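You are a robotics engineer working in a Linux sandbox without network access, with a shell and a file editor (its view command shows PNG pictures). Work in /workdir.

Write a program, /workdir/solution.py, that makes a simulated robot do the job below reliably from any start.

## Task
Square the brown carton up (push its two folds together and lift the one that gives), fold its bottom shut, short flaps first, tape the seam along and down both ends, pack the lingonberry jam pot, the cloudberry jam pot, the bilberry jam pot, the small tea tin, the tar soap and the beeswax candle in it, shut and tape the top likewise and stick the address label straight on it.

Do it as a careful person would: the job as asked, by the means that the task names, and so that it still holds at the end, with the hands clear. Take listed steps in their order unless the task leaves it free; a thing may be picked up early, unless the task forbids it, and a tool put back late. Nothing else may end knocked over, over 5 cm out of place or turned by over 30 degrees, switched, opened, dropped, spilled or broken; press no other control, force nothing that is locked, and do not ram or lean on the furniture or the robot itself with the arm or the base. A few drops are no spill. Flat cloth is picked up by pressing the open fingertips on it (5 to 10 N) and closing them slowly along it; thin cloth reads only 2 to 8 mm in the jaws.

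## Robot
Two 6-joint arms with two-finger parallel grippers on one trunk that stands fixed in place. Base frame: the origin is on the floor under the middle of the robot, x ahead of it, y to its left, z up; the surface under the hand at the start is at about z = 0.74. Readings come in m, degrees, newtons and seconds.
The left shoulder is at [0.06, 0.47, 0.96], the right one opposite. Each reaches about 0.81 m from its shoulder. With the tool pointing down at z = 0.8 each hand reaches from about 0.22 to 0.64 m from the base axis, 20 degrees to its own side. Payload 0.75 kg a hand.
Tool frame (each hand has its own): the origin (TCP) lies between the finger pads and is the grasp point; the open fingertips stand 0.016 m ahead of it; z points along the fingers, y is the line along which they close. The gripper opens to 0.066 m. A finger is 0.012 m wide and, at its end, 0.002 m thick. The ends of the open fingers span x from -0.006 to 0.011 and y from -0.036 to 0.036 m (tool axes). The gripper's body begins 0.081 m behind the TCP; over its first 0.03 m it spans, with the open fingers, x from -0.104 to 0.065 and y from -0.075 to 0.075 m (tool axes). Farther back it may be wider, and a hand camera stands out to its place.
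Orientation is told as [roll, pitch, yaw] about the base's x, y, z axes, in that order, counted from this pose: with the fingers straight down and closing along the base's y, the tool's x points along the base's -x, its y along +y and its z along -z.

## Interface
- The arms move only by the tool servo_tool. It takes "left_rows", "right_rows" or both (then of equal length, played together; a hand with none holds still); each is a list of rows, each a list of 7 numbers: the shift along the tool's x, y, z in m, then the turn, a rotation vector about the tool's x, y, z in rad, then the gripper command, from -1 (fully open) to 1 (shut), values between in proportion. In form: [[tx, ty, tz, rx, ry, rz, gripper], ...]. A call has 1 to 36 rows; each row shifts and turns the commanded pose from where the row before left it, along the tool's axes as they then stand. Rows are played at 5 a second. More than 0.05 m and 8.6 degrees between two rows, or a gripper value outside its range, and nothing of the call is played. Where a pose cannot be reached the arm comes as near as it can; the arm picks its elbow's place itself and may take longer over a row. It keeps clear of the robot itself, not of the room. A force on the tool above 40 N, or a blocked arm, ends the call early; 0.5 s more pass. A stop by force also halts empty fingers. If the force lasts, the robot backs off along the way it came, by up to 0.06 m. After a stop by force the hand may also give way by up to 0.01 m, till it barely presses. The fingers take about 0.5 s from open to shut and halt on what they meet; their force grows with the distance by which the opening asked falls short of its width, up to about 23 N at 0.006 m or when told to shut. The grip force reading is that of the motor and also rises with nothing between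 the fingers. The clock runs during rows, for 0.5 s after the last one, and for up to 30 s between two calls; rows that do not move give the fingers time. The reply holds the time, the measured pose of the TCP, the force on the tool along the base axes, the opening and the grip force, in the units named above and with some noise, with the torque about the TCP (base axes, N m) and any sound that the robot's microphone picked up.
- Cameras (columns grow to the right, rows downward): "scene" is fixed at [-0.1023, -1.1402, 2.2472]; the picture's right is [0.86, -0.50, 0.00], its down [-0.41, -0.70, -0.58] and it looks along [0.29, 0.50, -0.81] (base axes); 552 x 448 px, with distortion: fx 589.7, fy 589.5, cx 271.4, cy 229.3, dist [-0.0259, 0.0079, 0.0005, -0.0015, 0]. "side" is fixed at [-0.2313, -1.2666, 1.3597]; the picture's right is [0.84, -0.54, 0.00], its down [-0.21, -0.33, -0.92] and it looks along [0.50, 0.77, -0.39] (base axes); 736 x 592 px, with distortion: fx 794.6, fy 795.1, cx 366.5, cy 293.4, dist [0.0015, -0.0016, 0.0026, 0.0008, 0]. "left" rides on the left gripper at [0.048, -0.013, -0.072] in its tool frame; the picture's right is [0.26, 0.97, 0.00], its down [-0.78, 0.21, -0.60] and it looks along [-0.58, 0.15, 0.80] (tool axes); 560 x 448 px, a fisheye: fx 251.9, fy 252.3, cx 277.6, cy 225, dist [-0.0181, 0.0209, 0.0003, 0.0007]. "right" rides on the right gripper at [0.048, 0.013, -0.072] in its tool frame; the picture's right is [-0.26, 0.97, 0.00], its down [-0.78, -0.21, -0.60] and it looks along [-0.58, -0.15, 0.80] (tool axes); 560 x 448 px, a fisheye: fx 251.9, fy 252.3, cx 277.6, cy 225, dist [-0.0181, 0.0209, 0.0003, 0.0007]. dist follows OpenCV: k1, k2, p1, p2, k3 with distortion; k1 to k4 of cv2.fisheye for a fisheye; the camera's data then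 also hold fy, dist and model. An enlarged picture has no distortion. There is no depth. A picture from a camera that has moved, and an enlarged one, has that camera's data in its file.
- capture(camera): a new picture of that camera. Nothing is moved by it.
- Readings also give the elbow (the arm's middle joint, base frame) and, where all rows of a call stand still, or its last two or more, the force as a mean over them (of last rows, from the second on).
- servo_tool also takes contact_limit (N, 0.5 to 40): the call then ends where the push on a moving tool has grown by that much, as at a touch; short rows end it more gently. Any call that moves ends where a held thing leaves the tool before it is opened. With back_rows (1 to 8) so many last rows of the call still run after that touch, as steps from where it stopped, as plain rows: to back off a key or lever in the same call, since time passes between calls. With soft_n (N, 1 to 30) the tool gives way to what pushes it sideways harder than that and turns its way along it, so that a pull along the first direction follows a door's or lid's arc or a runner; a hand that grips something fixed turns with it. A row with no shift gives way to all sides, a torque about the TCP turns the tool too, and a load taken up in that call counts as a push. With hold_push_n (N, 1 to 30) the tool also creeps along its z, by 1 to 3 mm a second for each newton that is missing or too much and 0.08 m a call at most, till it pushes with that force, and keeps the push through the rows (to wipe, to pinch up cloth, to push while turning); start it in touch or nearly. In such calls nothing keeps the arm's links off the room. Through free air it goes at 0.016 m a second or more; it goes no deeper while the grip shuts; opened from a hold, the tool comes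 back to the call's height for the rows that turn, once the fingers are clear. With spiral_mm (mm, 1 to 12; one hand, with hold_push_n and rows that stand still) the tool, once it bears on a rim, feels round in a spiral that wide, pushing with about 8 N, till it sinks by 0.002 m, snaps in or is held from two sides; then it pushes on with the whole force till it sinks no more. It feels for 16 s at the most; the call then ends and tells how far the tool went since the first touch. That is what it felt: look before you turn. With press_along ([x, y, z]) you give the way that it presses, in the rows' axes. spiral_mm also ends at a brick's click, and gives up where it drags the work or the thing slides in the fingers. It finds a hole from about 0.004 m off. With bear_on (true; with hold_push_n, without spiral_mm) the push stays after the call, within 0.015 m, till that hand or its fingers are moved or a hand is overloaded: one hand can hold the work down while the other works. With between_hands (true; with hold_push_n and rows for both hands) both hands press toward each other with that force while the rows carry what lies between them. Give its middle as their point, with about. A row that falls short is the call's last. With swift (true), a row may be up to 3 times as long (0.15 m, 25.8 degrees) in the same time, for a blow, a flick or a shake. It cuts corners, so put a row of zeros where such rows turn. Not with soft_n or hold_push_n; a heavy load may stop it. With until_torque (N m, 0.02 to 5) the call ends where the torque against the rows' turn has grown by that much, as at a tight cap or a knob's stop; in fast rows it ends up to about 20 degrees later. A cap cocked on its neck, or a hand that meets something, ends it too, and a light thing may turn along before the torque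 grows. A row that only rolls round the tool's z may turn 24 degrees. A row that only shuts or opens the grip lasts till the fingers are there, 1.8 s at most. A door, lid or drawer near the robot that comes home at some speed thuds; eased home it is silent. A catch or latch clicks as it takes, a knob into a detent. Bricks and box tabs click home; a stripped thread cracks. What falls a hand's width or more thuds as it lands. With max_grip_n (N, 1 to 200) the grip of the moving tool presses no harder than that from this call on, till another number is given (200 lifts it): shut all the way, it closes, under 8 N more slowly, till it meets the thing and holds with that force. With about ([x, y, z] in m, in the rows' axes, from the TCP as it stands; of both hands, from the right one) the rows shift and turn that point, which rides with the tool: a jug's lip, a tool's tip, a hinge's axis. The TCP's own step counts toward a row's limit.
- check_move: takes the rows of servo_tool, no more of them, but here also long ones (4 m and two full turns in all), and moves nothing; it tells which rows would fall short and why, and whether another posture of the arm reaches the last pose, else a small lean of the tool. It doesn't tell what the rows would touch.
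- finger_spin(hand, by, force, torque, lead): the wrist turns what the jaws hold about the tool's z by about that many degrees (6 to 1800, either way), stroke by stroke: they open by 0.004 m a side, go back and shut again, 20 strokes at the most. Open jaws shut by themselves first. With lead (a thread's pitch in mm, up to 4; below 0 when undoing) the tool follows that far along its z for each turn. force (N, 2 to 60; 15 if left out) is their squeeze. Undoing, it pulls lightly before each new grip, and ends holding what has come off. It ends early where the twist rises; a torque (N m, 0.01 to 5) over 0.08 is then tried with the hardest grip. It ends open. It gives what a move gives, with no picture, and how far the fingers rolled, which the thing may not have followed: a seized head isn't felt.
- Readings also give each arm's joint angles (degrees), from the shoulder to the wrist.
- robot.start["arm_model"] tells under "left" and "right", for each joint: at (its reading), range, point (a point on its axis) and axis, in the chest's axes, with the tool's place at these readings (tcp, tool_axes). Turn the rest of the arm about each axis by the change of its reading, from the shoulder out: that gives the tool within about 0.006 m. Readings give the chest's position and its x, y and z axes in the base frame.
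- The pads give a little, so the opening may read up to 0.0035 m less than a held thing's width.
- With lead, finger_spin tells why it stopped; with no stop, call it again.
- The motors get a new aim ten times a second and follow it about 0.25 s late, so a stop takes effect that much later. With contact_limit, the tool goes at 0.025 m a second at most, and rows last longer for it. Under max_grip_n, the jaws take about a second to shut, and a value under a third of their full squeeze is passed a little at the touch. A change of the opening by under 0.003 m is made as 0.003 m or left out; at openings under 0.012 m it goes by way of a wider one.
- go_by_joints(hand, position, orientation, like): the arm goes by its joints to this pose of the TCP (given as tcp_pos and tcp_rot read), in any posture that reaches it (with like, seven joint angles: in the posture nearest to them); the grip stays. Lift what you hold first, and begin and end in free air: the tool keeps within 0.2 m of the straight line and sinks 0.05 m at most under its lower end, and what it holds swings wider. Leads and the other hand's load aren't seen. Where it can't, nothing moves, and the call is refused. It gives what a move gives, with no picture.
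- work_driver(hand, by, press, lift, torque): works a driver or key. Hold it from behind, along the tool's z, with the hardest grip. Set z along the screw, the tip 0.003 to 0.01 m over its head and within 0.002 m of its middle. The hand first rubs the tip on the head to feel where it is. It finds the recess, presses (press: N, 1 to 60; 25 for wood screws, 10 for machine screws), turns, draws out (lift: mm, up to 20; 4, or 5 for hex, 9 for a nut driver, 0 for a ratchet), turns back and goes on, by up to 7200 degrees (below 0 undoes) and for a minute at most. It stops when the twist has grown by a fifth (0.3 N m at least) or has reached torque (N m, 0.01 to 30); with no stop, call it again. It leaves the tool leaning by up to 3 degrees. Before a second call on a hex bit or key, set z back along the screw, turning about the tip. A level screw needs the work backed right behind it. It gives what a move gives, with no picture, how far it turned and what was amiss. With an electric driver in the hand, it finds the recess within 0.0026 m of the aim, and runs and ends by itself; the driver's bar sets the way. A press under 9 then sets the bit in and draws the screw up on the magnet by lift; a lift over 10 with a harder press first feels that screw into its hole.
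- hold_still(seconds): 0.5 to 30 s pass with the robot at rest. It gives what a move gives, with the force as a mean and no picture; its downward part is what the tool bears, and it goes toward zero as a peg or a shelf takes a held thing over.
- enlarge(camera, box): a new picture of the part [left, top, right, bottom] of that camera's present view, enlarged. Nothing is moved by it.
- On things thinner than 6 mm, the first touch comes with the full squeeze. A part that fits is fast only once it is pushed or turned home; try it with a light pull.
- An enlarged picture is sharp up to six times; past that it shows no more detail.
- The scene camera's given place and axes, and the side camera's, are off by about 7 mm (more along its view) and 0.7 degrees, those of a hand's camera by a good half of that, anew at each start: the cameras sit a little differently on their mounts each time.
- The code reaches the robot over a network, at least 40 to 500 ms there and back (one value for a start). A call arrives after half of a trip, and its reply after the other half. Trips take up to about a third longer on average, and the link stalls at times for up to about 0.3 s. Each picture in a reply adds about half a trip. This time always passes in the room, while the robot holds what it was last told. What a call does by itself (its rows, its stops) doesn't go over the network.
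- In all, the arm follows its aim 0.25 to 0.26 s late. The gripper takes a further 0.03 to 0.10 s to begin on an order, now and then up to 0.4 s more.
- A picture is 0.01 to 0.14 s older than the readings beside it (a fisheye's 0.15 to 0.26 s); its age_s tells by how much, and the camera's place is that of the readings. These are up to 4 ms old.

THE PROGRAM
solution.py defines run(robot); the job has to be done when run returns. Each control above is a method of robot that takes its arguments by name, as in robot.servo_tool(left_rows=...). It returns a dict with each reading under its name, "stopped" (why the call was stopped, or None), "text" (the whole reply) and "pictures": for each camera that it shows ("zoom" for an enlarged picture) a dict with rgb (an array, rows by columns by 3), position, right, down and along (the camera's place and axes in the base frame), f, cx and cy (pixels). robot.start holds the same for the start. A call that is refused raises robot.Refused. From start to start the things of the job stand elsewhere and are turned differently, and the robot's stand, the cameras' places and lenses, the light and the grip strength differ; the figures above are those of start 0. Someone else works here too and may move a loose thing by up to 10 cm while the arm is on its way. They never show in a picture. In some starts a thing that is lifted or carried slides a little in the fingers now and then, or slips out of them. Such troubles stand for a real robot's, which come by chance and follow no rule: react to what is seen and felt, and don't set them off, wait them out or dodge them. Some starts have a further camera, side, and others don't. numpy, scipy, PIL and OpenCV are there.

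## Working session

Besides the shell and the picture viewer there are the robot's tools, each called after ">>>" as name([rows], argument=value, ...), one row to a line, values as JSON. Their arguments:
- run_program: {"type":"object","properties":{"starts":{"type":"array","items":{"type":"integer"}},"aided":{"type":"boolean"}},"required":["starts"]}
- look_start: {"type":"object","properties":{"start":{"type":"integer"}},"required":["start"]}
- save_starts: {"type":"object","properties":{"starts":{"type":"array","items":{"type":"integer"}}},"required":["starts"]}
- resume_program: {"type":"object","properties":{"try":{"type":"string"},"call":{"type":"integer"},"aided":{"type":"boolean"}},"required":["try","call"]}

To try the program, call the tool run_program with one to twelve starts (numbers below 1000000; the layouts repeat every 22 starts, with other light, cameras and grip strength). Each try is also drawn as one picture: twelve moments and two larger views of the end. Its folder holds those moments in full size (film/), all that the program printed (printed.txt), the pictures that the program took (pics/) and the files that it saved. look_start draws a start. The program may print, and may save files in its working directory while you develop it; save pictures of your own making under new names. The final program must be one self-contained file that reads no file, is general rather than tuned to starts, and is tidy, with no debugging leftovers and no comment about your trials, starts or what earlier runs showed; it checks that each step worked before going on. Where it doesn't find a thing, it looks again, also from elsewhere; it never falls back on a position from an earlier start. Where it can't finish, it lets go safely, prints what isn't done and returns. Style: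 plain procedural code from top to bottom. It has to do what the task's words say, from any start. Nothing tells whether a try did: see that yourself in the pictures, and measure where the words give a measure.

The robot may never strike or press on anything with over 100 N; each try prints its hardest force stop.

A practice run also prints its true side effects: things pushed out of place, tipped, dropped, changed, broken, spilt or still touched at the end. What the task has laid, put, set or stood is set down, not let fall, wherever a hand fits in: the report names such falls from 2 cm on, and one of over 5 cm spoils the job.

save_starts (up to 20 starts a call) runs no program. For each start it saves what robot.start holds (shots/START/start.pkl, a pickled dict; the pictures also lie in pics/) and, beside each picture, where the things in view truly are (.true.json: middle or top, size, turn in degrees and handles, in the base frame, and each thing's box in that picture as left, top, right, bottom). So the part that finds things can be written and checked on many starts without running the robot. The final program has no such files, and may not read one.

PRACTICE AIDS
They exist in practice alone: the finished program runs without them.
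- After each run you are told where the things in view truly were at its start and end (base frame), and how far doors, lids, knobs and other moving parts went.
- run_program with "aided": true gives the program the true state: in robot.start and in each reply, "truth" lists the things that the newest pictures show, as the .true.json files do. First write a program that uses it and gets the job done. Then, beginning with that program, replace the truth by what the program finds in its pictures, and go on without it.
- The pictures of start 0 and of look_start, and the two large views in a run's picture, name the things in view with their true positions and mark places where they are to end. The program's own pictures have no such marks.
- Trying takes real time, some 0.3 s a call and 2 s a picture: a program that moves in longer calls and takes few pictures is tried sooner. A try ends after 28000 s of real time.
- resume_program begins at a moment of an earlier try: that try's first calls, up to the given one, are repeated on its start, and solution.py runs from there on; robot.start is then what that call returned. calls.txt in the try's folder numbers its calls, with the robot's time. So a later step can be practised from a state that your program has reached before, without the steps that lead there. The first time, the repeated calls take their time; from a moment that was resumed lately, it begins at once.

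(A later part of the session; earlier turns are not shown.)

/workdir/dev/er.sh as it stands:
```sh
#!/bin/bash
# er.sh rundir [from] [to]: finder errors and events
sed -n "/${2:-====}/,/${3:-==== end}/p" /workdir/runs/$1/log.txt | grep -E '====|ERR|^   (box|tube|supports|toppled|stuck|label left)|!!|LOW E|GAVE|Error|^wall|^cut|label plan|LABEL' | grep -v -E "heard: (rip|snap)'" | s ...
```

```bash
cd /workdir && cat src/d_carton.py src/z_run.py
```

```text
# ---------------------------------------------------------------- squaring the carton up

LONG, SHORT, FLAP = 0.107, 0.0765, 0.075  # half length, half width, a flap's depth
GYRATION = 0.115  # the flat carton's mean radius, for its friction on the table
FOLDING_Y = -0.14  # farther left, the right arm cannot fold the carton over
HIGH, LOW = 0.172, 0.099  # the upper creases over the table: standing on open flaps, standing on its bottom


def tip_at(point, R, grip=OPEN):
    return point - 0.016 * R[:, 2], R, grip


def tip(hand):
    p, R = tool(hand)
    return p + 0.016 * R[:, 2]


def lift_off(hand, by=0.1):
    go(hand, in_reach(hand, raised(S['aim'][hand], by), 0.595))


def feel(hand, pose, direction, first, last):
    """Step from a pose along a direction till the hand lags or is pushed back. Tells how far to aim for a bare touch."""
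    lags, pushes = [], []
    for distance in np.arange(first, last, 0.004):
        if not go(hand, (pose[0] + distance * direction, *pose[1:]), speed=0.05):
            return (tool(hand)[0] - pose[0]) @ direction
        lags.append((S['aim'][hand][0] - tool(hand)[0]) @ direction)
        pushes.append(-direction @ S['now'][hand + '_force'])
        if lags[-1] > lags[0] + 0.004 or pushes[-1] > pushes[0] + 12:
            break
    return distance - lags[-1] + lags[0]


def touch_down(hand, pose):
    """Lower the fingertips till something stops them. Tells how far above the pose that is."""
    go(hand, raised(pose, 0.027))
    trim(hand)
    return -feel(hand, pose, -Z, -0.012, 0.017)


def edge_pushes():
    """Straight pushes with both open fingertips on an edge of the flat carton: their start, way and end, and the
    shift and turn that they give it, all in the carton's own axes."""
    for side, (depth, half) in zip((0, 90, 180, 270), 2 * [(0.187, 0.123), (0.128, 0.182)]):
        for offset in np.linspace(0.06 - half, half - 0.06, 5):
            for skew in (-20, -10, 0, 10, 20):
                way, across = axes_of(side + 180 + skew)
                start = depth * heading(side) + offset * heading(side + 90) - (0.016 + 0.0007 * abs(skew)) * way
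                middle, az = 0 * Z, 0.0
                for length in np.arange(0.02, 0.29, 0.005):
                    for point in (start + length * way + 0.036 * s * across for s in (-1, 1)):
                        out, along = axes_of(side + az)
                        into, arm = max(0, depth - (point - middle) @ out), (point - middle) @ along
                        middle = middle - out * into * GYRATION ** 2 / (GYRATION ** 2 + arm ** 2)
                        az += math.degrees(into * arm / (GYRATION ** 2 + arm ** 2))
                    if abs((start + length * way - middle) @ along) > half - 0.04:
                        break
                    yield start, side + 180 + skew, start + length * way, middle, az


def flat_outline(middle, az):
    ring = [(s, t) for s in np.linspace(-1, 1, 13) for t in np.linspace(-1, 1, 9) if max(abs(s), abs(t)) == 1]
    return middle + np.array(ring) * (0.182, 0.123) @ np.array(axes_of(az))


def misplacement(middle, az):
    P, pop_az = S['pop place']
    d = middle - 0.075 * heading(pop_az) - P
    return math.sqrt(2.5 * d[0] ** 2 + d[1] ** 2 + (0.0035 * wrap(az - pop_az)) ** 2)


def best_push():
    """The hand's path for the push that brings the flat carton nearest to where it is popped open."""
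    O, az = S['carton']
    middle, T, blocks = O + 0.075 * heading(az), turn(Z, az), obstacles()[:-1]
    loose = blocks[:4] + [good_block(name) for name in S['goods']]  # the carton may slide along the sheet and the stand
    least = min(0.012, clearance(flat_outline(middle, az), loose).min() - 0.002)
    rated = [(misplacement(middle + T @ by, az + swing) + 0.05 * np.linalg.norm(end - start), start, way, end, by, swing)
             for start, way, end, by, swing in edge_pushes()]
    for cost, start, way, end, by, swing in sorted(rated, key=lambda push: push[0]):
        if cost > misplacement(middle, az):
            return None
        if min(clearance(flat_outline(middle + s * T @ by, az + s * swing), loose).min() for s in (0.5, 1)) < least:
            continue
        for pitch, flip in ((90, 0), (90, 180), (75, 0), (75, 180), (62, 0), (62, 180)):
            R = pointing(az + way + flip, pitch)
            path = [tip_at(middle + T @ point, R) for point in (start + 0.1 * Z, start, end)]
            swept = path + between(path[1], path[2], 6)
            if min(room_for(pose, blocks) for pose in swept) > 0.012 and best_posture('right', path)[0] > 1:
                return path, (middle + T @ by - 0.075 * heading(az + swing), az + swing)
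    return None


def place_carton():
    """Push the flat carton to where both hands reach its folds."""
    for _ in range(10):
        find_carton()
        O, az = S['carton']
        miss = misplacement(O + 0.075 * heading(az), az)
        push = best_push() if miss > 0.024 else None
        if push is None:
            break
        (above, first, last), S['carton'] = push
        travel('right', above, first, last)
        level = touch_down('right', first) + 0.004
        if level < -0.007:  # beyond the table's edge there is nothing to feel, so the carton's top has to tell
            go('right', raised(first, 0.045))
            level = touch_down('right', (first[0] + 0.09 * unit(last[0] - first[0]) + 0.008 * Z, *first[1:])) + 0.004
            shift('right', 0.035 * Z)
            go('right', raised(first, level + 0.03), rest=0)
        go('right', raised(first, level + 0.015), raised(first, level), speed=0.08)
        for _ in range(2):
            if go('right', raised(last, level), speed=0.07):
                trim('right')
        go('right', (last[0] + 0.015 * unit(first[0] - last[0]) + 0.02 * Z, last[1]), raised(last, 0.12))
    if miss > 0.05:
        raise GiveUp('the carton could not be brought within reach')


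def pop_open(height):
    """Push the two folds together and lift the right one till the carton gives.

    It gives only where the fingertips' corners meet the folds near their creases."""
    O, az = S['carton']
    ex, R = heading(az), pointing(az + 180, 77)
    stop, start = tip_at(O - 0.122 * ex, pointing(az, 55, 90), SHUT), tip_at(O + 0.277 * ex, R, 0.5)
    travel('left', raised(stop, 0.1), stop, tip_at(O - 0.13 * ex, pointing(az, 44)))
    go('left', raised(stop, touch_down('left', stop) - 0.007))
    travel('right', raised(start, 0.1), start, *[fold_pose(O, az, angle, 0) for angle in (20, 90, 135)])
    level = touch_down('right', start) + height + 0.002
    wanted = tool('right')[0][2] + height

    def toward(length, rise):
        foot = O + ((tip('left') - O) @ ex) * ex + ((tip('left') - O) @ heading(az + 90) * 0.5) * heading(az + 90)
        return tip_at(foot + level * Z + length * sloping(ex, rise), R, 0.5)

    def span():
        return np.linalg.norm(tip('right') - tip('left'))

    for _ in range(3):
        go('right', raised(start, level + 0.02), raised(start, level), speed=0.05)
        go('right', toward(0.337, 0), speed=0.05)
        miss = wanted - tool('right')[0][2]
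        if abs(miss) < 0.0013:
            break
        level += 0.8 * np.clip(miss, -0.005, 0.005)
    flat = span()
    for length, rise in ((0.337, 11), (0.327, 12), (0.318, 12), (0.31, 12)) if flat > 0.352 else ():
        if not go('right', toward(length, rise), speed=0.05, rest=3):
            break
        if span() < flat - 0.004:
            go('right', toward(0.312, 17), speed=0.04, rest=8)
            break
    S['carton'], S['wall angle'] = (O + ((tip('left') - O) @ ex + 0.108) * ex, az), 11
    go('right', toward(0.35, 9), toward(0.39, 6), speed=0.05)
    shift('left', 0.03 * Z - 0.02 * ex, 0.09 * Z - 0.04 * ex)
    lift_off('right')


def fold_pose(O, az, angle, squeeze):
    """The right fingers' sides on the free fold, with the side walls at an angle to the table."""
    ex = heading(az)
    R = pointing(az + 180, 90 + np.interp(angle, [12, 50, 70, 90, 125, 150], [-13, 4, 15, 38, 38, 25]))
    touch = vec(-0.009, 0, 0) - np.interp(angle, [55, 85], [0.02, 0]) * vec(0.32, 0, 1)
    return O + 0.106 * ex + 0.005 * Z + (0.15 - squeeze) * sloping(ex, angle) - R @ touch, R, OPEN


def fold_over():
    """Fold the walls well past square, so that they spring back to it."""
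    O, az = S['carton']
    ex = heading(az)
    stop = tip_at(O - 0.116 * ex, pointing(az, 44))
    travel('left', raised(stop, 0.08), stop)
    stop = raised(stop, touch_down('left', stop))
    if O[1] > FOLDING_Y + 0.012:
        go('left', stop)
        stop = (stop[0] + (O[1] - FOLDING_Y + 0.01) * ex, *stop[1:])
        go('left', stop, speed=0.06)
        O = O + ((tip('left') - O) @ ex + 0.108) * ex
    go('left', raised(stop, -0.006))
    first = max(17, S['wall angle'] + 3)
    start = fold_pose(O, az, first, 0)
    travel('right', (start[0] + 0.04 * ex + 0.08 * Z, *start[1:]), *[fold_pose(O, az, angle, 0) for angle in (first, 90, 135)])
    go('right', (start[0] + 0.03 * ex + 0.01 * Z, *start[1:]))
    trim('right')
    feel('right', start, -ex, -0.012, 0.04)
    O = O + ((tool('right')[0] - start[0]) @ ex - 0.002) * ex
    stop = tip('left')
    for angle in [a for a in (24, 32, 42, 52, 62, 72, 82) if a > first + 3]:
        trim('right', gain=0.7)
        O, stop = O + ((tip('left') - stop) @ ex) * ex, tip('left')
        go('right', fold_pose(O, az, angle - 4, 0), fold_pose(O, az, angle, 0), speed=0.06)
    S['carton'], S['wall angle'], S['bias']['right'] = (O, az), 90, S['bias']['right'] * 0.3
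    go('right', fold_pose(O, az, 90, 0.01), fold_pose(O, az, 94, 0.016), speed=0.06)
    shift('left', 0.05 * Z - 0.03 * ex, 0.13 * Z - 0.09 * ex, 0.18 * Z - 0.16 * ex)
    S['bias']['right'] = np.zeros(6)
    go('right', *[fold_pose(O, az, a, 0.014) for a in range(95, 121, 5)],
       *[fold_pose(O, az, a, 0.01) for a in (125, 130, 135, 138)], speed=0.06, rest=25)
    peek_carton()
    go('right', *[fold_pose(O, az, a, 0.002) for a in range(135, 80, -10)], speed=0.07, rest=0)
    shift('right', 0.02 * (Z + ex), 0.08 * (Z + ex))


def square_up():
    """Pop the carton open and fold it over till its walls rest about square."""
    for height in (0.0043, 0.0035, 0.0053, 0.0043, 0.0065, 0.002, 0.004):
        place_carton()
        pop_open(height)
        find_tube()
        if S['wall angle'] > 7:
            break
        park('left')
    else:
        raise GiveUp('the carton does not give')
    for _ in range(3):
        fold_over()
        find_tube()
        if S['wall angle'] > 72:
            return
    raise GiveUp('the carton does not stay square')


def lift_tube(c, box_az):
    """Pinch the upper wall of the lying tube through its bottom end and stand the tube bottom up."""
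    O, az = S['carton']
    ex, ey = axes_of(az)
    pinch = (O + 0.153 * sloping(ex, S['wall angle']) + 0.007 * Z - 0.052 * ey, pointing(az + 90, 13, 90))
    before = (pinch[0] - 0.105 * ey + 0.006 * Z, pointing(az + 90, 15, 90), OPEN)
    put = (c - SHORT * heading(box_az + 90) + (HIGH + 0.003) * Z, pointing(box_az))
    carry = [raised(pinch, 0.11), (put[0] + vec(0.05, -0.05, 0.1), pointing(az + 90, 90, 90)), raised(put, 0.04)]
    travel('right', raised(before, 0.08), before, pinch, *carry, put)
    go('right', before)
    trim('right')
    go('right', pinch, speed=0.08)
    go('right', (*raised(pinch, 0.012), SHUT), speed=0.02, rest=3)
    held = go('right', *carry, speed=0.1, rate=30)
    if held:
        trim('right', free=Z)
        go('right', raised(put, -0.004), speed=0.04)
    set_grip('right', -0.2)
    lift_off('right', 0.14)
    S['box'], S['crease'] = (c, box_az), HIGH


def stand_up():
    for _ in range(3):
        lift_tube(*S['box place'])
        try:
            return find_box(**ALL_OPEN)
        except GiveUp:
            del S['box']
            find_tube()
    raise GiveUp('the carton does not stand')


# ---------------------------------------------------------------- shutting the flaps

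LOWER_TIP, UPPER_TIP, UNDER_TIP = vec(0.002, 0.036, 0.016), vec(0.002, -0.035, 0.016), vec(-0.004, 0, 0.016)


def on_flap(crease, inward, angle, r):
    """The point r from the crease on the outside of a flap that is folded in by angle."""
    return crease + r * sloping(inward, 90 - angle) + 0.002 * np.sin(np.radians(angle)) * sloping(inward, 180 - angle)


def far_flap_pose(crease, inward, angle, lift):
    """The lower finger draws the far short flap toward the robot."""
    R = pointing(azimuth(-inward), np.interp(angle, [60, 105], [36, 64]), 90)
    point = on_flap(crease, inward, angle, np.interp(angle, [25, 55], [FLAP, 0.058]))
    return point - np.interp(angle, [15, 50], [0.018, 0]) * sloping(inward, 13) + lift * Z - R @ LOWER_TIP, R, OPEN


def near_flap_pose(crease, inward, angle, lift):
    """The lower finger's back lies on the near short flap's edge."""
    pitch = np.interp(angle, [45, 75, 100], [13, 30, 42])
    R = turn(inward, np.interp(angle, [30, 70], [0, 16])) @ pointing(azimuth(inward), pitch, 90)
    over = 0.032 * sloping(inward, 22 - pitch)
    return on_flap(crease, inward, angle, FLAP) + over + lift * Z - R @ LOWER_TIP, R, OPEN


def short_flaps_pose(height, along, up, pitch):
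    """The lower finger's back keeps the near short flap down while the upper fingertip presses the far one."""
    c, az = S['box']
    e, f = axes_of(az)
    R = turn(e, 16) @ pointing(az, pitch, 90)
    return c + along * e + 0.005 * f + (height - 0.004 + up) * Z - R @ UPPER_TIP, R, OPEN


def long_flap_pose(crease, inward, angle, lift, over, yaw=0):
    """The shut fingers lie on a long flap's edge and reach over it."""
    d, pitch = turn(Z, yaw) @ inward, np.interp(angle, [55, 90], [5, 26])
    R = pointing(azimuth(d), pitch, 180)
    over = over / (d @ inward) * sloping(d, 18 - pitch)
    return on_flap(crease, inward, angle, FLAP) + over + lift * Z - R @ UNDER_TIP, R, SHUT


def lid_pose(height, along, over, lift):
    """The left fingertips press the shut flaps, over beyond the seam."""
    c, az = S['box']
    R = pointing(az - 80, np.interp(lift, [0, 0.04], [25, 21]), 180)
    return c + along * heading(az) + over * heading(az - 80) + (height + lift) * Z - R @ UNDER_TIP, R, SHUT


def hold_lid(height, along, over):
    go('left', lid_pose(height, along, over, -0.008), speed=0.05, rest=0)
    press_down('left', 16, 0 * Z, rest=7, bear_on=True)


def move_hold(height, along, over):
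    let_up('left')
    go('left', lid_pose(height, along, over, 0.04), lid_pose(height, along, over, 0.012))
    hold_lid(height, along, over)


def splay_long_flaps(height):
    """Bend the long flaps a little outward, so that the short ones pass between them."""
    c, az = S['box']
    R = pointing(az + 90)
    for side in (1, -1):
        out = side * heading(az + 90)
        path = [tip_at(c + across * out + (height + up) * Z, R, SHUT) for across, up in (
            (0.03, 0.14), (0.03, 0.055), (SHORT + 0.012, 0.055), (0.03, 0.055), (0.03, 0.14))]
        if side > 0:
            travel('right', *path)
        go('right', path[1])
        trim('right')
        go('right', path[2], speed=0.05, rest=5)
        go('right', path[3], rest=0)
    go('right', path[4])


def short_crease(height, end):
    c, az = S['box']
    e, f = axes_of(az)
    return c + end * LONG * e + 0.012 * f + (height - 0.004) * Z, -end * e


def crease_short_flap(height, end):
    """Fold a short flap right in, so that it springs back only half way."""
    steps = [(0, 0.06), (0, 0.015)] + [(a, np.interp(a, [30, 60], [-0.013, -0.007])) for a in range(0, 101, 10)]
    steps += [(80, 0.005), (60, 0.02), (55, 0.12)]
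    path = [(far_flap_pose if end > 0 else near_flap_pose)(*short_crease(height, end), *step) for step in steps]
    travel('right', *path)
    go('right', path[1])
    go('right', *path[2:-3], speed=0.04)
    go('right', *path[-3:], speed=0.08)


def left_flap_path(height):
    """The left fingers fold their long flap by its edge and let it spring back."""
    c, az = S['box']
    e, f = axes_of(az)
    steps = [(0, 0.06), (0, 0.02)] + [(a, -0.009) for a in (2, 12, 22, 33, 45, 55, 65, 75, 83)] + [(72, 0.02), (58, 0.04), (45, 0.055)]
    return [long_flap_pose(c + SHORT * f + 0.078 * e + height * Z, -f, a, lift, np.interp(a, [2, 22, 33], [0.02, 0.027, 0.025]),
                           np.interp(a, [45, 90], [4, 10])) for a, lift in steps]


def press_left_flap(height):
    """The left fingertips press their flap flat, short of the seam."""
    c, az = S['box']
    e, f = axes_of(az)
    crease, R = c + SHORT * f + 0.072 * e + height * Z, pointing(az - 80, 32, 180)
    path = [(on_flap(crease, -f, a, 0.045) + lift * Z - R @ UNDER_TIP, R, SHUT)
            for a, lift in ((44, 0.07), (44, 0.022), (44, 0), (52, -0.003), (61, -0.005), (70, -0.007), (80, -0.009), (90, -0.012))]
    if np.linalg.norm(tool('left')[0] - path[0][0]) > 0.12:
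        travel('left', raised(path[0], 0.03), *path, lid_pose(height, -0.065, 0.02, 0))
    go('left', *path[:2], speed=0.1)
    trim('left')
    go('left', *path[2:], speed=0.05)


def begin_left_flap(height):
    """The right hand holds both short flaps down till the left long flap leans over them.

    The left fingers press on that flap's edge all the while, which also keeps the box from sliding."""
    f, long_path = heading(S['box'][1] + 90), left_flap_path(height)
    travel('left', (long_path[0][0] + 0.08 * f, *long_path[0][1:]), *long_path)
    path = [short_flaps_pose(height, *step) for step in (
        (0.036, 0.17, 30), (0.036, 0.12, 30), (0.052, 0.078, 32), (0.062, 0.05, 35), (0.064, 0.03, 42),
        (0.065, 0.012, 50), (0.062, -0.004, 56), (0.058, -0.016, 58))]
    away = [(path[-1][0] + up * Z - aside * f, *path[-1][1:]) for up, aside in ((0.07, 0.008), (0.15, 0.03), (0.22, 0.15))]
    travel('right', *path, *away)
    move(left=long_path[:2], right=path[1:2], speed=0.1)
    trim('left')
    trim('right')
    go('left', long_path[2], speed=0.04)
    go('right', *path[2:], speed=0.04)
    peek(height)
    go('left', *long_path[3:6], speed=0.03, rest=3)
    peek(height)
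    go('right', away[0], speed=0.06, rest=0)
    go('right', *away[1:], rest=0)


def crease_left_flap(height):
    """Fold the left flap the rest of the way, so that it keeps the short flaps down by itself."""
    path = left_flap_path(height)
    go('left', *path[6:11], speed=0.05, rest=3)
    go('left', *path[11:], speed=0.08)


def fold_long_flaps(height):
    """Press the left flap flat, fold the right one, and hand both over to the left fingertips."""
    press_left_flap(height)
    peek(height)
    c, az = S['box']
    e, f = axes_of(az)
    steps = [(0, 0.06), (0, 0.015)] + [(a, -0.007) for a in range(0, 81, 10)] + [(88, -0.002)]
    path = [long_flap_pose(c - SHORT * f + 0.012 * e + height * Z, f, a, lift, 0.025) for a, lift in steps]
    travel('right', (path[0][0] - 0.04 * f, *path[0][1:]), *path)
    go('right', *path[:2])
    trim('right')
    go('right', *path[2:], speed=0.04)
    press_down('right', 7, 0 * Z, rest=6)
    peek(height)
    go('left', *[lid_pose(height, *step) for step in ((0.072, -0.035, 0.045), (-0.065, -0.04, 0.045), (-0.065, 0.02, 0.035), (-0.065, 0.02, 0.015))])
    hold_lid(height, -0.065, 0.02)
    let_up('right')
    shift('right', 0.06 * Z - 0.1 * f)


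def short_flaps_caught():
    return S['flaps']['left'] > 21 and S['flaps']['far'] > 66


def catch_short_flaps(height):
    """Fold the short flaps and get the left long flap over them."""
    bring_box(*S['box place'])
    for name, end in 2 * (('far', 1), ('near', -1)):
        if S['flaps'][name] < 40:
            crease_short_flap(height, end)
            find_box(['right'], **{name: 55})
    begin_left_flap(height)
    find_box(['right'], 0.04, far=85, near=85, left=35)
    if short_flaps_caught():
        crease_left_flap(height)
        find_box(['right'], 0.04, left=45)


def shut_flaps():
    """Fold the short flaps, then the long ones. The left hand is left holding them down."""
    for _ in range(4):
        if not short_flaps_caught():
            catch_short_flaps(S['crease'])
        if short_flaps_caught():
            fold_long_flaps(S['crease'])
            find_box(['right'], 0.04, **ALL_SHUT)
            if S['flaps']['right'] > 75:
                return
        let_up('left', 0.1)
        shift('left', 0.04 * Z + 0.08 * heading(S['box'][1] + 90))
        find_box(far=55, near=55, left=0, right=0)
    raise GiveUp('the flaps could not be shut')
# ---------------------------------------------------------------- the job

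def let_go():
    """Take the hands off the work, put the gun back and park them."""
    for hand in HANDS:
        if tool(hand)[0][2] < 1:
            if not (hand == 'right' and S.get('gun in hand')):
                set_grip(hand, OPEN)
            lift_off(hand, 0.12)
    if S.get('gun in hand') and holding_gun():
        go('right', roller_pose(-0.05, -0.2, 0.07, 10))
        put_gun_back()
    for hand in HANDS:
        park(hand)


def shut_top():
    park('left')
    splay_long_flaps(LOW)
    find_box()
    shut_flaps()


def run(robot):
    begin(robot)
    steps = [('finding the things', survey), ('making room', clear_work_area), ('squaring the carton up', square_up),
             ('standing it up', stand_up), ('folding its bottom shut', shut_flaps), ('taping its bottom', tape_seam),
             ('turning it over', turn_over), ('packing it', pack), ('folding its top shut', shut_top),
             ('taping its top', tape_seam), ('labelling it', stick_label)]
    try:
        while steps:
            steps[0][1]()
            del steps[0]
        print('The box is packed, taped and labelled.')
    except (GiveUp, robot.Refused) as trouble:
        print(f'Stopped: {trouble}. Not done: ' + ', '.join(name for name, _ in steps) + '.')
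    try:
        let_go()
    except (GiveUp, robot.Refused) as trouble:
        print(f'The hands could not be parked: {trouble}.')
```

```bash
cd /workdir && dev/er.sh 093_start28 '==== *pack' | cut -c1-3000; echo; dev/er.sh 093_start30 '==== *pack' | cut -c1-3000; ls runs/093_start28 runs/093_start28/film | head -60
```

```text
==== pack 332 t706|s.93| box -2,-1,-.7 f0/-0 n6/0 l1/-0 r6/3 at [.421 -.248] 0 cpu 3| good ling +2,-0|s.95| box +0,+0,-.7 f-0/-0 n5/0 l-2/-0 r6/3 at [.423 -.247] 0 cpu 3| good clou +1,-1| good clou +1,-1| good clou +2,-1| good clou -28,-63| supports {'tar so': .98, 'cloudb': .87, 'bilber': .81, 'small ': .79, 'beeswa': .65}| toppled? beeswax candle .05 .38389212670137207 [.481 -.656 109.518] .47653442548666497| toppled? beeswax candle .13 .38389212670137207 [.481 -.656 109.518] .47653442548666497| toppled? beeswax candle .3 .38389212670137207 [.481 -.656 109.518] .47653442548666497| goods tar +1,-1,-.8 | clou +1,-1 | bilb +2,-2 | smal +1,-1 | bees +0,+2 cpu 21| good clou +1,-1| good clou +1,-1| good clou +2,-1|s.95| box +0,+0,-.7 f-1/-0 n5/0 l-2/-0 r6/3 at [.423 -.247] 0 cpu 3| good bilb -0,-2| good bilb +1,-3| good bilb +2,-2|s.96| box +1,+1,-.7 f-0/-0 n5/0 l-2/-0 r6/3 at [.424 -.246] 0 cpu 3| good smal +1,-2| good smal +1,-1| good smal +2,-0|s.95| box -1,-0,-.8 f-1/-0 n6/0 l-1/-0 r7/3 at [.422 -.247] 0 cpu 3| good tar +1,-1,-.9| good tar +2,-0,-.2| good tar +5,-1,-.1|s.96| box +1,+0,-.8 f-0/-0 n5/0 l-1/-0 r6/3 at [.424 -.247] 0 cpu 3| good bees +1,-1|s.95| box -1,-0,-.7 f-0/-0 n6/0 l-2/-0 r6/3 at [.422 -.247] 0 cpu 3
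== shut_top 556 t1202|s.85| box -5,-1,-.5 f-1/-0 n8/0 l0/-1 r3/0 at [.411 -.262] 2 cpu 3|s.95| box -0,-0,+0.1 f2/-0 n5/0 l1/-1 r2/0 at [.435 -.123] -6 cpu 4|s.94| box +1,+0,-.6 f59/56 n4/0 l-2/-1 r4/0 at [.441 -.12] -6 cpu 3|s.95| box +2,-0,-.3 f60/56 n64/56 l-2/-1 r3/0 at [.443 -.12] -5 cpu 3| LOW EASE (travel) -15 left begin_left_flap:1655| LOW EASE -6 left begin_left_flap:1667|[606] !! ['left hand out of reach, approached as far as the arm can: row 7 (row 7: joint 2 at its end (1 is at the shoulder); short by .005 m and .0 degrees)']|s.92| box +3,-3,+0.3 f79/75 n74/88 l17/20 r4/-0 at [.444 -.123] -6 cpu 3| LOW EASE -1 left let_up:255|s.94| box +3,-1,+0.1 f59/56 n79/87 l9/8 r1/-0 at [.444 -.121] -6 cpu 3|s.94| box +2,-0,-.0 f59/56 n79/87 l8/8 r2/-0 at [.435 -.121] -7 cpu 3| LOW EASE (travel) -15 left begin_left_flap:1655| LOW EASE -6 left begin_left_flap:1667|[640] !! ['left hand out of reach, approached as far as the arm can: row 7 (row 7: joint 2 at its end (1 is at the shoulder); short by .006 m and .0 degrees)']|s.92| box +3,-4,+0.3 f80/78 n76/88 l22/24 r3/-0 at [.436 -.125] -8 cpu 3| LOW EASE -15 left crease_left_flap:1676|[646] !! ['left hand out of reach, approached as far as the arm can: row 1 (row 1: joint 2 at its end (1 is at the shoulder); short by .006 m and .0 degrees)']| LOW EASE -11 left crease_left_flap:1677|[647] !! ['left hand out of reach, approached as far as the arm can: row 1 (row 1: joint 2 at its end (1 is at the shoulder); short by .009 m and 1.0 degrees)']|s.92| box +3,-3,+0.4 f81/78 n78/88 l23/25 r3/-0 at [.438 -.126] -9 cpu 3| LOW EASE -2 left press_left_flap:1645| LOW EASE -3 left press_left_flap:1647|[652] !! ['stopped in row 8 (left hand): the force on the tool passed its limit at 40 N (the readings are from after the stop)|[656] !! ['stopped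 in row 17 (right hand): the force on the tool passed its limit at 46 N (the readings are from after the stop)|[658] !! ['stopped in row 11 (left hand): the force on the tool passed its limit at 40 N (the readings are from after the stop)|[659] !! ['stopped in row 7 (left hand): the force on the tool passed its limit at 40 N (the readings are from after the stop)|s.72| box +2,-2,+0.1 f95/57 n79/88 l29/9 r32/1 at [.481 -.107] 4|s.93| box +3,-0,-.0 f62/57 n80/88 l10/8 r2/1 at [.482 -.105] 4 cpu 4|s.94| box +3,-1,+0.3 f59/56 n79/88 l8/8 r2/1 at [.435 -.12] -7 cpu 3| LOW EASE (travel) -15 left begin_left_flap:1655| LOW EASE -5 left begin_left_flap:1667|[695] !! ['left hand out of reach, approached as far as the arm can: row 7 (row 7: joint 2 at its end (1 is at the shoulder); short by .005 m and .0 degrees)']|s.91| box +2,-2,-.3 f79/78 n77/88 l24/26 r3/-0 at [.436 -.122] -7 cpu 3| LOW EASE -15 left crease_left_flap:1676|[701] !! ['left hand out of reach, approached as far as the arm can: row 1 (row 1: joint 2 at its end (1 is at the shoulder); short by .007 m and .0 degrees)']| LOW EASE -11 left crease_left_flap:1677|[702] !! ['left hand out of reach, approached as far as the arm
== end 785 t1740|

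==== pack 381 t784|s.94| box -4,+1,-.2 f1/-0 n6/0 l1/-0 r4/0 at [.375 -.245] -1 cpu 3| good ling -1,-2| good ling -1,+0| good ling +2,+1|s.94| box -2,+1,-.2 f-1/-0 n7/0 l-3/-0 r4/0 at [.377 -.244] -1 cpu 3| good clou -1,-0|s.93| box -2,+2,-.3 f-2/-0 n7/0 l-4/-0 r4/0 at [.377 -.244] -1 cpu 3| good bilb -1,+0| good bilb -2,-1| good bilb +2,+1|s.93| box -1,+2,-.2 f-1/-0 n6/0 l-3/-0 r4/0 at [.378 -.243] -1 cpu 3| good smal -1,+1|s.94| box -1,+2,-.4 f-1/-0 n6/0 l-3/-0 r4/0 at [.378 -.243] -1 cpu 3| good tar -11,-2,-.6|s.94| box -0,+2,-.2 f-1/-0 n5/0 l-3/-0 r4/0 at [.379 -.243] -1 cpu 3| good bees -2,-0|s.94| box -1,+2,-.2 f-1/-0 n6/0 l-3/-0 r4/0 at [.378 -.244] -1 cpu 3
== shut_top 523 t1106|s.88| box -8,+0,-.4 f-0/-0 n8/0 l-0/-1 r2/-1 at [.366 -.258] -0 cpu 3|s.94| box -3,+1,+0.0 f1/-0 n6/0 l-0/-1 r2/-1 at [.384 -.121] -6 cpu 4|s.96| box -2,+1,+0.2 f57/54 n7/0 l-3/-1 r3/-1 at [.389 -.119] -6 cpu 3|s.96| box +2,+1,+0.5 f58/54 n62/56 l-3/-1 r2/-1 at [.393 -.119] -6 cpu 3|s.92| box +0,-0,-.1 f86/82 n75/88 l36/35 r1/-1 at [.392 -.12] -6 cpu 3|s.94| box +0,-1,-.2 f90/84 n78/88 l46/43 r1/-1 at [.392 -.121] -6 cpu 3|s.87| box +1,-2,+0.0 f85/? n93/90 l89/89 r87/90 at [.393 -.122] -6
== tape_seam 599 t1310| still_there gun ?|wall 1 False 8 0|wall 1 True 8 .016|wall at -.009346381905221537 .020496639586400238|GAVE UP the tape does not take on the seam
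== end 701 t1490|
runs/093_start28:
calls.txt
film
film.png
log.txt
p003_survey_left.json
p003_survey_left.png
p005_survey_left.json
p005_survey_left.png
p007_survey_left.json
p007_survey_left.png
p009_survey_left.json
p009_survey_left.png
p011_survey_left.json
p011_survey_left.png
p014_survey_right.json
p014_survey_right.png
p016_survey_right.json
p016_survey_right.png
p018_survey_right.json
p018_survey_right.png
p020_survey_right.json
p020_survey_right.png
p022_survey_right.json
p022_survey_right.png
p024_survey_right.json
p024_survey_right.png
p026_survey_right.json
p026_survey_right.png
p028_survey_right.json
p028_survey_right.png
p032_clear_work_area_left.json
p032_clear_work_area_left.png
p041_clear_work_area_left.json
p041_clear_work_area_left.png
p046_clear_work_area_right.json
p046_clear_work_area_right.png
p055_clear_work_area_right.json
p055_clear_work_area_right.png
p059_clear_work_area_right.json
p059_clear_work_area_right.png
p068_clear_work_area_right.json
p068_clear_work_area_right.png
p071_square_up_right.json
p071_square_up_right.png
p083_square_up_right.json
p083_square_up_right.png
p095_square_up_right.json
p095_square_up_right.png
p123_square_up_right.json
p123_square_up_right.png
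p154_square_up_right.json
p154_square_up_right.png
p164_stand_up_left.json
p164_stand_up_left.png
p167_stand_up_right.json
p167_stand_up_right.png
p173_shut_flaps_left.json
p173_shut_flaps_left.png
p175_shut_flaps_right.json
```

```bash
cd /workdir && cat src/c_goods.py src/f_flip.py
```

```text
# ---------------------------------------------------------------- handling the goods

GOODS = {  # height, width in the fingers and colour
    'lingonberry jam pot': (0.063, 0.048, 'red'), 'cloudberry jam pot': (0.063, 0.048, 'orange'),
    'bilberry jam pot': (0.063, 0.048, 'purple'), 'small tea tin': (0.068, 0.05, 'green'),
    'tar soap': (0.026, 0.044, 'card'), 'beeswax candle': (0.058, 0.042, 'yellow')}
SOAP = 'tar soap'
CANS = [name for name in GOODS if name != SOAP]


def hand_outline(opening):
    """Points on the hand, in the tool's axes."""
    points = []
    for z, x0, x1, y in ((0.016, -0.005, 0.009, 0.003), (-0.005, -0.011, 0.015, 0.012), (-0.026, -0.018, 0.022, 0.021),
                         (-0.047, -0.025, 0.028, 0.029)):
        points += [(x, s * (y + opening / 2), z) for x in (x0, x1) for s in (-1, 1)]
    points += [(x, y, z) for x in (-0.035, 0.027) for y in np.linspace(-0.075, 0.075, 5) for z in (-0.068, -0.1)]
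    for x, z in ((0.065, -0.066), (0.065, -0.088), (-0.064, -0.113), (-0.102, -0.096), (-0.112, -0.13)):
        points += [(x, y, z) for y in (-0.023, 0.023)]
    points += [(x, y, z) for x, y in ((0.032, 0), (-0.032, 0), (0, 0.032), (0, -0.032)) for z in (-0.13, -0.17, -0.21)]
    return np.array(points)


HAND_OUTLINE = {OPEN: hand_outline(0.066), SHUT: hand_outline(0)}


def block(centre, az, length, width, rounding, height):
    """An upright block: half its length and width, grown by rounding."""
    return vec(centre[0], centre[1], az, length, width, rounding, TABLE + height)


def lies(name):
    return name == SOAP or name in S['toppled']


def good_block(name):
    centre, az = S['goods'][name]
    height, width, _ = GOODS[name]
    if lies(name):
        return block(centre, az, 0.033, width / 2, 0, min(height, width))
    return block(centre, 0, 0, 0, width / 2, height)


def fixtures():
    """The gun, the label on its feeder, the robot's stand and the leaning sheet."""
    (gun, gun_az), (label, label_az), (sheet, sheet_az) = S['gun'], S['label'], S['sheet']
    blocks = [block(gun + 0.033 * heading(gun_az), 0, 0, 0, 0.056, 0.058), block(gun, gun_az, 0.155, 0.04, 0, 0.05),
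              block(label + 0.026 * heading(label_az), label_az, 0.06, 0.06, 0, 0.076),
              block(label, label_az, 0.057, 0.038, 0, 0.076), block(vec(-0.13, 0), 0, 0.3, 0.7, 0, 0.093)]
    return blocks + [block(sheet + (0.2 + 0.5 * h) * heading(sheet_az), sheet_az, 0.2, 0.22, 0, h + 0.04)
                     for h in np.arange(0, 0.3, 0.04)]


def obstacles(but=None):
    """All that stands on the table; the carton comes last."""
    blocks = fixtures() + [good_block(name) for name in S['goods'] if name != but]
    if 'box' in S:
        return blocks + [block(*S['box'], LONG + 0.005, SHORT + 0.005, 0, S['crease'] + FLAP)]
    (O, az), angle = S['carton'], math.radians(S['wall angle'])
    return blocks + [block(O + 0.075 * math.cos(angle) * heading(az), az, 0.107 + 0.075 * abs(math.cos(angle)), 0.123, 0, 0.009 + 0.15 * math.sin(angle))]


def clearance(points, blocks):
    """How far each point is from the nearest block."""
    B = np.array(blocks)
    d = points[:, None, :2] - B[:, :2]
    cos, sin = np.cos(np.radians(B[:, 2])), np.sin(np.radians(B[:, 2]))
    u, v = np.abs(d[..., 0] * cos + d[..., 1] * sin) - B[:, 3], np.abs(d[..., 1] * cos - d[..., 0] * sin) - B[:, 4]
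    flat = np.hypot(np.maximum(u, 0), np.maximum(v, 0)) + np.minimum(np.maximum(u, v), 0) - B[:, 5]
    return np.maximum(flat, points[:, None, 2] - B[:, 6]).min(axis=1)


def room_for(pose, blocks):
    return clearance(HAND_OUTLINE[SHUT if SHUT in pose[2:] else OPEN] @ pose[1].T + pose[0], blocks).min()


def grasps(hand, name, centre, az, tilt, hold, slack=0):
    """The ways to grip a good at a place and at the height hold, best first.

    On one that lies, the jaws may be askew by slack, and then lean sideways a little."""
    blocks, found = obstacles(but=name), []
    turns = [(a, 0, 0) for a in range(-180, 180, 15)]
    if lies(name) and az is not None:
        turns = [(az + half + askew, askew, lean) for half in (0, 180) for askew in range(-slack, slack + 1, 8)
                 for lean in ((0, -11, 11) if slack else (0,))]
    for a, askew, lean in turns:
        pose = (centre + (hold + 0.0003 * abs(lean)) * Z, pointing(a, 90 - tilt) @ turn(X, lean))
        easy = min(max(ease(reach, q) for q in qs) for reach, qs in (postures(hand, *raised(pose, h)) for h in (0, 0.07)))
        room = room_for(pose, blocks) if easy > 2 else 0
        if room > 0.007:
            found.append((min(room, 0.035) + 0.0005 * (min(easy, 25) - abs(askew) - 3 * abs(lean)), pose))
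    return sorted(found, key=lambda g: -g[0])


def carry_path(name, first, last):
    """The lowest clear way from one grasp to another."""
    blocks = obstacles(but=name)
    for height in (0.04, 0.07, 0.125, 0.23):
        path = [raised(first, height), *between(raised(first, height), raised(last, height), 24)]
        feet = np.array([p * vec(1, 1, 0) + (TABLE + height - 0.005) * Z for p, R in path[1:-1]])
        if clearance(feet, blocks).min() > 0.045 and min(room_for(pose, blocks) for pose in path[3:-3]) > 0.02:
            break
    return [first, path[0], path[12], path[-1], last]


def plan_shift(name, spots, usable=lambda centre, az: True):
    """A hand and a path that take a good to the first of the spots that will do."""
    centre, az = S['goods'][name]
    hold = 0.023 if name == SOAP else 0.031 if lies(name) else GOODS[name][0] - 0.012
    holds = {tilt: hold - tilt / 9000 for tilt in (0, 15, 30, 45, 60)}
    picks = {(h, t): grasps(h, name, centre, az, t, holds[t], 24 if name == SOAP else 8)[:4] for t in holds for h in HANDS}
    for spot in spots:
        plans = []
        for (hand, tilt), options in picks.items():
            puts = grasps(hand, name, spot, None, tilt, holds[tilt]) if options else []
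            plans += [(min(a[0], b[0]) + 0.2 * max(a[0], b[0]) - 0.0003 * tilt - 0.001 * steps_for(a[1], b[1], 1, 20), hand, a[1], b[1])
                      for a in options for b in puts]
        for _, hand, first, last in sorted(plans, key=lambda plan: -plan[0])[:25]:
            if usable(spot, azimuth(last[1][:, 1]) - 90):
                path = carry_path(name, first, last)
                if best_posture(hand, [hover(first), *path, hover(last)])[0] > 1:
                    return hand, path
    return None


def hover(grasp, distance=0.17):
    """The pose from which the hand comes down to a grasp."""
    p, R = grasp[:2]
    return p + distance * unit(Z - R[:, 2]), R, OPEN


def park(hand):
    """Take a hand out of the other one's way."""
    pose = (SHOULDER[hand] + vec(0.3, -0.15 if hand == 'left' else 0.0, 0.1), STRAIGHT_DOWN, OPEN)
    if np.linalg.norm(tool(hand)[0] - pose[0]) > 0.03:
        travel(hand, pose)


def holding(hand, name):
    return 0.02 < gap(hand) < GOODS[name][1] + 0.007


def back_off(hand, name, pose):
    """Open the hand, draw it back from a grasp and see where the good stands."""
    set_grip(hand, OPEN, rest=4)
    go(hand, hover(pose, 0.09))
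    seen = find_good(hand, name)
    go(hand, hover(pose))
    if not seen:
        find_goods()


def pick_up(hand, name, path):
    """Look at a good from close by and grip it. Gives the pose in which it is held, if it is."""
    park('left' if hand == 'right' else 'right')
    (before, before_az), (p, R) = S['goods'][name], path[0]
    travel(hand, hover(path[0]), *path)
    go(hand, hover(path[0], 0.09))
    if not find_good(hand, name):
        go(hand, hover(path[0]))
        find_goods()
        return None
    centre, az = S['goods'][name]
    pose = (p + centre - before, turn(Z, wrap(az - before_az, 180) * lies(name)) @ R)
    go(hand, hover(pose, 0.04))
    trim(hand)
    if go(hand, pose, speed=0.08) and tool(hand)[0][2] < pose[0][2] + 0.009:
        set_grip(hand, SHUT, rest=5)
        if holding(hand, name):
            return pose
    back_off(hand, name, pose)
    return None


def carry(hand, name, grasp, path):
    """Carry a gripped good along a path. Tells whether it got there; if not, it is on the table again."""
    S['bias'][hand][2] += 0.012  # a rising hand falls well short
    if go(hand, path[0], speed=0.1) and holding(hand, name):
        trim(hand, gain=0.4)
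        if go(hand, *path[1:], speed=0.14) and holding(hand, name):
            return True
    if holding(hand, name):
        shift(hand, 0.03 * Z)
        go(hand, raised(grasp, tool(hand)[0][2] - grasp[0][2]), raised(grasp, 0.02), speed=0.1)
        trim(hand)
        go(hand, grasp, speed=0.05)
    else:
        set_grip(hand, OPEN, rest=8)
        go(hand, raised(S['aim'][hand], 0.04), raised(hover(grasp, 0.09), max(0, tool(hand)[0][2] - grasp[0][2] - 0.04)))
    back_off(hand, name, grasp)
    return False


def shift_good(name, plan):
    """Try to set a good down at another spot on the table."""
    hand, path = plan
    grasp, put = pick_up(hand, name, path), path[-1]
    if grasp and carry(hand, name, grasp, [*path[1:-1], raised(put, 0.02)]):
        trim(hand)
        go(hand, put, speed=0.05)
        S['goods'][name] = (put[0] * vec(1, 1, 0) + TABLE * Z, azimuth(put[1][:, 1]) - 90)
        back_off(hand, name, put)


def free_spots(name, keep_out=()):
    """The places on the table where a good could stand with room for the fingers."""
    spots = table_spots(0.04)
    spots = spots[clearance(spots, obstacles(but=name)) > 0.052]
    return spots[clearance(spots, keep_out) > 0.028] if len(keep_out) else spots


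def work_area():
    """What the hands and the carton sweep over till the box is packed."""
    (O, az), (P, pop_az), (W, box_az) = S['carton'], S['pop place'], S['box place']
    start, goal, askew = O + 0.075 * heading(az), P + 0.075 * heading(pop_az), wrap(az - pop_az)
    margin = np.interp(abs(askew), [7, 30], [0.01, 0.04])
    zones = [block(start + s * (goal - start), az, 0.19, 0.13, 0, 1) for s in np.linspace(0.2, 1, 5)]
    zones += [block(goal, pop_az + s * askew, 0.18, 0.123, margin, 1) for s in np.linspace(0, 1, 6)]
    return zones + [block(P + 0.055 * heading(pop_az), pop_az, 0.325, 0.1, 0, 1),
                    block(P - 0.2 * heading(pop_az + 90), pop_az, 0.1, 0.2, 0, 1),
                    block(W - 0.035 * heading(box_az + 90), box_az, 0.105, 0.355, 0, 1),
                    block(W - 0.07 * heading(box_az + 90), box_az, LONG + 0.05, SHORT + 0.12, 0, 1)]


def clear_work_area():
    for _ in range(14):
        zones = work_area()
        blocking = [name for name, (centre, _) in S['goods'].items() if clearance(centre[None], zones)[0] < 0.018]
        if not blocking:
            return
        for name in sorted(blocking, key=lambda n: -S['goods'][n][0][1]):
            spots = free_spots(name, zones + [block(*obstacles()[-1][:2][None], S['carton'][1], 0.182, 0.123, 0.07, 1)])
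            room = np.minimum(clearance(spots, obstacles(but=name)), 0.08)
            left, right = (np.linalg.norm((spots - SHOULDER[hand])[:, :2], axis=1) for hand in HANDS)
            far = 0.3 * (right > 0.58) + 2 * np.maximum(np.minimum(left, right) - 0.58, 0)
            order = np.argsort(0.4 * np.linalg.norm(spots - S['goods'][name][0], axis=1) - 4 * room + far)
            plan = plan_shift(name, spots[np.r_[order[:9:3], order[20::70]]])
            if plan:
                shift_good(name, plan)
                break
        else:
            break
    raise GiveUp('the goods could not be moved out of the way')


# ---------------------------------------------------------------- packing

SLOTS = dict(zip(GOODS, ((1, -1), (-1, -1), (1, 1), (-1, 1), (0, 1), (0, -1))))  # along and across the box


def plan_packing(name, centre, az, least_ease):
    """The right hand's path that takes a good into its slot. The hand rolls to reach into the corners."""
    c, box_az = S['box']
    e, f = axes_of(box_az)
    along, across = SLOTS[name]
    tilt, hold = (28, 0.03) if lies(name) else (12, GOODS[name][0] - 0.003)  # the lean lifts the hand's camera over the flaps
    level = pointing(box_az + 90 * across, 90 - tilt)
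    R = turn(f, -20 * along) @ level
    slot = c + 0.048 * along * e + 0.034 * across * f + (0.022 + 0.94 * hold if along else 0.013 + hold) * Z
    entry = slot * vec(1, 1, 0) - 0.008 * across * f - 0.008 * along * e + (TABLE + LOW + FLAP + 0.025 + hold) * Z
    for _, first in grasps('right', name, centre, az, tilt, hold)[:8]:
        top = hover(first, (entry[2] - first[0][2]) * 0.98)[:2]
        a0 = azimuth(first[1][:, 1]) - 90
        for swing in sorted(wrap(box_az + 90 * across - a0) + vec(0, -360, 360), key=abs)[:2]:
            way = [(top[0] + s * (entry - top[0]), pointing(a0 + s * swing, 90 - tilt)) for s in (0.25, 0.5, 0.75, 1)]
            path = [first, raised(first, 0.03), top, *way, (entry, R), (entry * vec(1, 1, 0) + (slot[2] + 0.03) * Z, R), (slot, R)]
            if best_posture('right', [first, *(raised(pose, 0.02) for pose in path[1:-2]), *path[-2:]])[0] > least_ease:
                return path
    return None


def pack_good(name, path):
    grasp = pick_up('right', name, path)
    if grasp and carry('right', name, grasp, [raised(grasp, 0.03), *path[2:-2]]):
        trim('right', free=Z)
        go('right', path[-2], speed=0.1)
        trim('right')
        go('right', path[-1], speed=0.05)
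        set_grip('right', grip_for(GOODS[name][1] + 0.01), rest=3)
        peek(LOW)
        go('right', path[-2], raised(path[-3], 0.02), speed=0.1)
        del S['goods'][name]
        find_box(['right'])


def pack():
    bring_box(*S['packing place'])
    for name in GOODS:
        for least_ease in (7, 7, 4, 4, 1, 1, 1, -3, -3):
            if name not in S['goods']:
                break
            path = plan_packing(name, *S['goods'][name], least_ease)
            if path:
                pack_good(name, path)
                continue
            spots = free_spots(name, [block(*S['box'], LONG + 0.05, SHORT + 0.08, 0, 1)])
            handy = sorted((vec(0.36, -0.01), vec(0.36, -0.75)), key=lambda place: abs(place[1] - S['goods'][name][0][1]))
            spots = spots[np.concatenate([np.argsort(np.linalg.norm(spots[:, :2] - place, axis=1))[:360:15] for place in handy])]
            plan = plan_shift(name, spots, lambda centre, az: plan_packing(name, centre, az, least_ease + 1) is not None)
            if plan:
                shift_good(name, plan)
        if name in S['goods']:
            raise GiveUp(f'the {name} is not packed')


def choose_places():
    """Where the carton is popped open and where the box stands: in both arms' reach and clear of what must stay."""
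    edge, gun_y = S['table'][0], S['gun'][0][1]
    fixed, y = fixtures(), max(-0.18, gun_y + 0.38)
    far_edge = np.array([(0.123, s, TABLE) for s in np.arange(-0.27, 0.23, 0.02)])
    for x in np.arange(np.clip(S['carton'][0][0], edge + 0.12, max(0.4, edge + 0.12)), 0.305, -0.005):
        if clearance(far_edge + vec(x, y, 0), fixed).min() > 0.025:
            break
    S['pop place'] = (vec(x, y, TABLE), -87.0)
    for x in np.arange(max(0.37, edge + 0.112), edge + 0.11, -0.01):
        if clearance(vec(x + 0.14, -0.125, TABLE)[None], fixed)[0] > 0.05:
            break
    S['box place'] = (vec(x, -0.115, TABLE), -5.0)
    S['packing place'] = (vec(max(0.37, x), -0.25, TABLE), -2.0)
# ---------------------------------------------------------------- turning the box over

def turn_over():
    """Squeeze the long walls between the fingertips of both hands and roll them by half a turn."""
    c, az = S['box']
    az, aside = np.clip(az, -8, 6), np.clip(c[1] - S['gun'][0][1] - 0.42, -0.03, 0.08)
    f = heading(az + 90)

    def pose(hand, out, shifted, angle):
        side = 1 if hand == 'left' else -1
        R = turn(f, angle) @ pointing(az - 90 * side, 6 * np.cos(np.radians(angle)), 180)
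        point = c + 0.117 * Z + shifted + side * (SHORT + 0.002 + out) * f
        return point - R @ vec(0.002, 0, 0.016), R, SHUT if hand == 'left' else OPEN

    def both(steps, trimmed=True, **options):
        done = move(*[[pose(h, outs[i], *rest) for outs, *rest in steps] for i, h in enumerate(HANDS)], **options)
        for hand in HANDS if done and trimmed else ():
            trim(hand, free=f if min(steps[-1][0]) < 0 else None, gain=0.8)
        return done

    squeeze, level, up = (-0.002, -0.022), 0 * Z, 0.1 * Z - aside * f
    down = up - 0.147 * Z
    for hand in HANDS:
        travel(hand, pose(hand, 0.05, 0.1 * Z, 0), pose(hand, 0, level, 0), *[pose(hand, 0, up, a) for a in (0, 90, 180, 205)])
    both([((0.02, 0.03), 0.03 * Z, 0), ((0.015, 0.02), level, 0)])
    both([((0.015, -0.008), level, 0)], trimmed=False, speed=0.03)
    both([(squeeze, level, 0)], speed=0.03)
    done = both([(squeeze, 0.1 * Z, 0)], speed=0.06) and both([(squeeze, up, 0)], speed=0.06)
    for angles in ((15, 30, 45), (60, 75, 90), (105, 120, 135), (150, 165, 180), (195, 205, 190, 180)):
        done = done and both([(squeeze, up, a) for a in angles], rate=30)
        peek(0.15)
    done = done and both([(squeeze, down + 0.03 * Z, 180)], speed=0.06)
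    done = done and both([(squeeze, down, 180)], trimmed=False, speed=0.04)
    for hand in HANDS:
        S['bias'][hand] = S['bias'][hand] * 0.5
    for out in (0.025 * f, 0.035 * f + 0.03 * Z, 0.02 * f + 0.14 * Z):
        move(*[[(S['aim'][h][0] + side * (out @ f) * f + out[2] * Z, S['aim'][h][1])] for h, side in zip(HANDS, (1, -1))],
             speed=0.08, rest=0)
    S['box'], S['crease'] = (c - aside * f, az), LOW
    find_box(**ALL_OPEN)


def slide_box(c, az):
    """Pinch the open box's right wall from above and slide the box to a place."""
    def pinch(centre, box_az):
        return centre - SHORT * heading(box_az + 90) + (S['crease'] + 0.003) * Z, pointing(box_az), OPEN

    first, last = pinch(*S['box']), pinch(c, az)
    travel('right', raised(first, 0.13), first, last)
    go('right', raised(first, 0.1))
    trim('right')
    go('right', first, speed=0.08)
    set_grip('right', SHUT)
    go('right', last[:2], speed=0.06, rate=20)
    trim('right', free=Z, gain=0.6)
    go('right', last[:2])
    set_grip('right', -0.2)
    lift_off('right', 0.13)
    S['box'] = (c, az)


def bring_box(c, az):
    """Slide the open box till it is seen at a place."""
    for slack in (1, 1.4, 1.8, 2.5):
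        if np.linalg.norm(S['box'][0] - c) < 0.015 * slack and abs(S['box'][1] - az) < 4 * slack:
            return
        park('left')
        slide_box(c, az)
        find_box()
    raise GiveUp('the box could not be slid into place')
```

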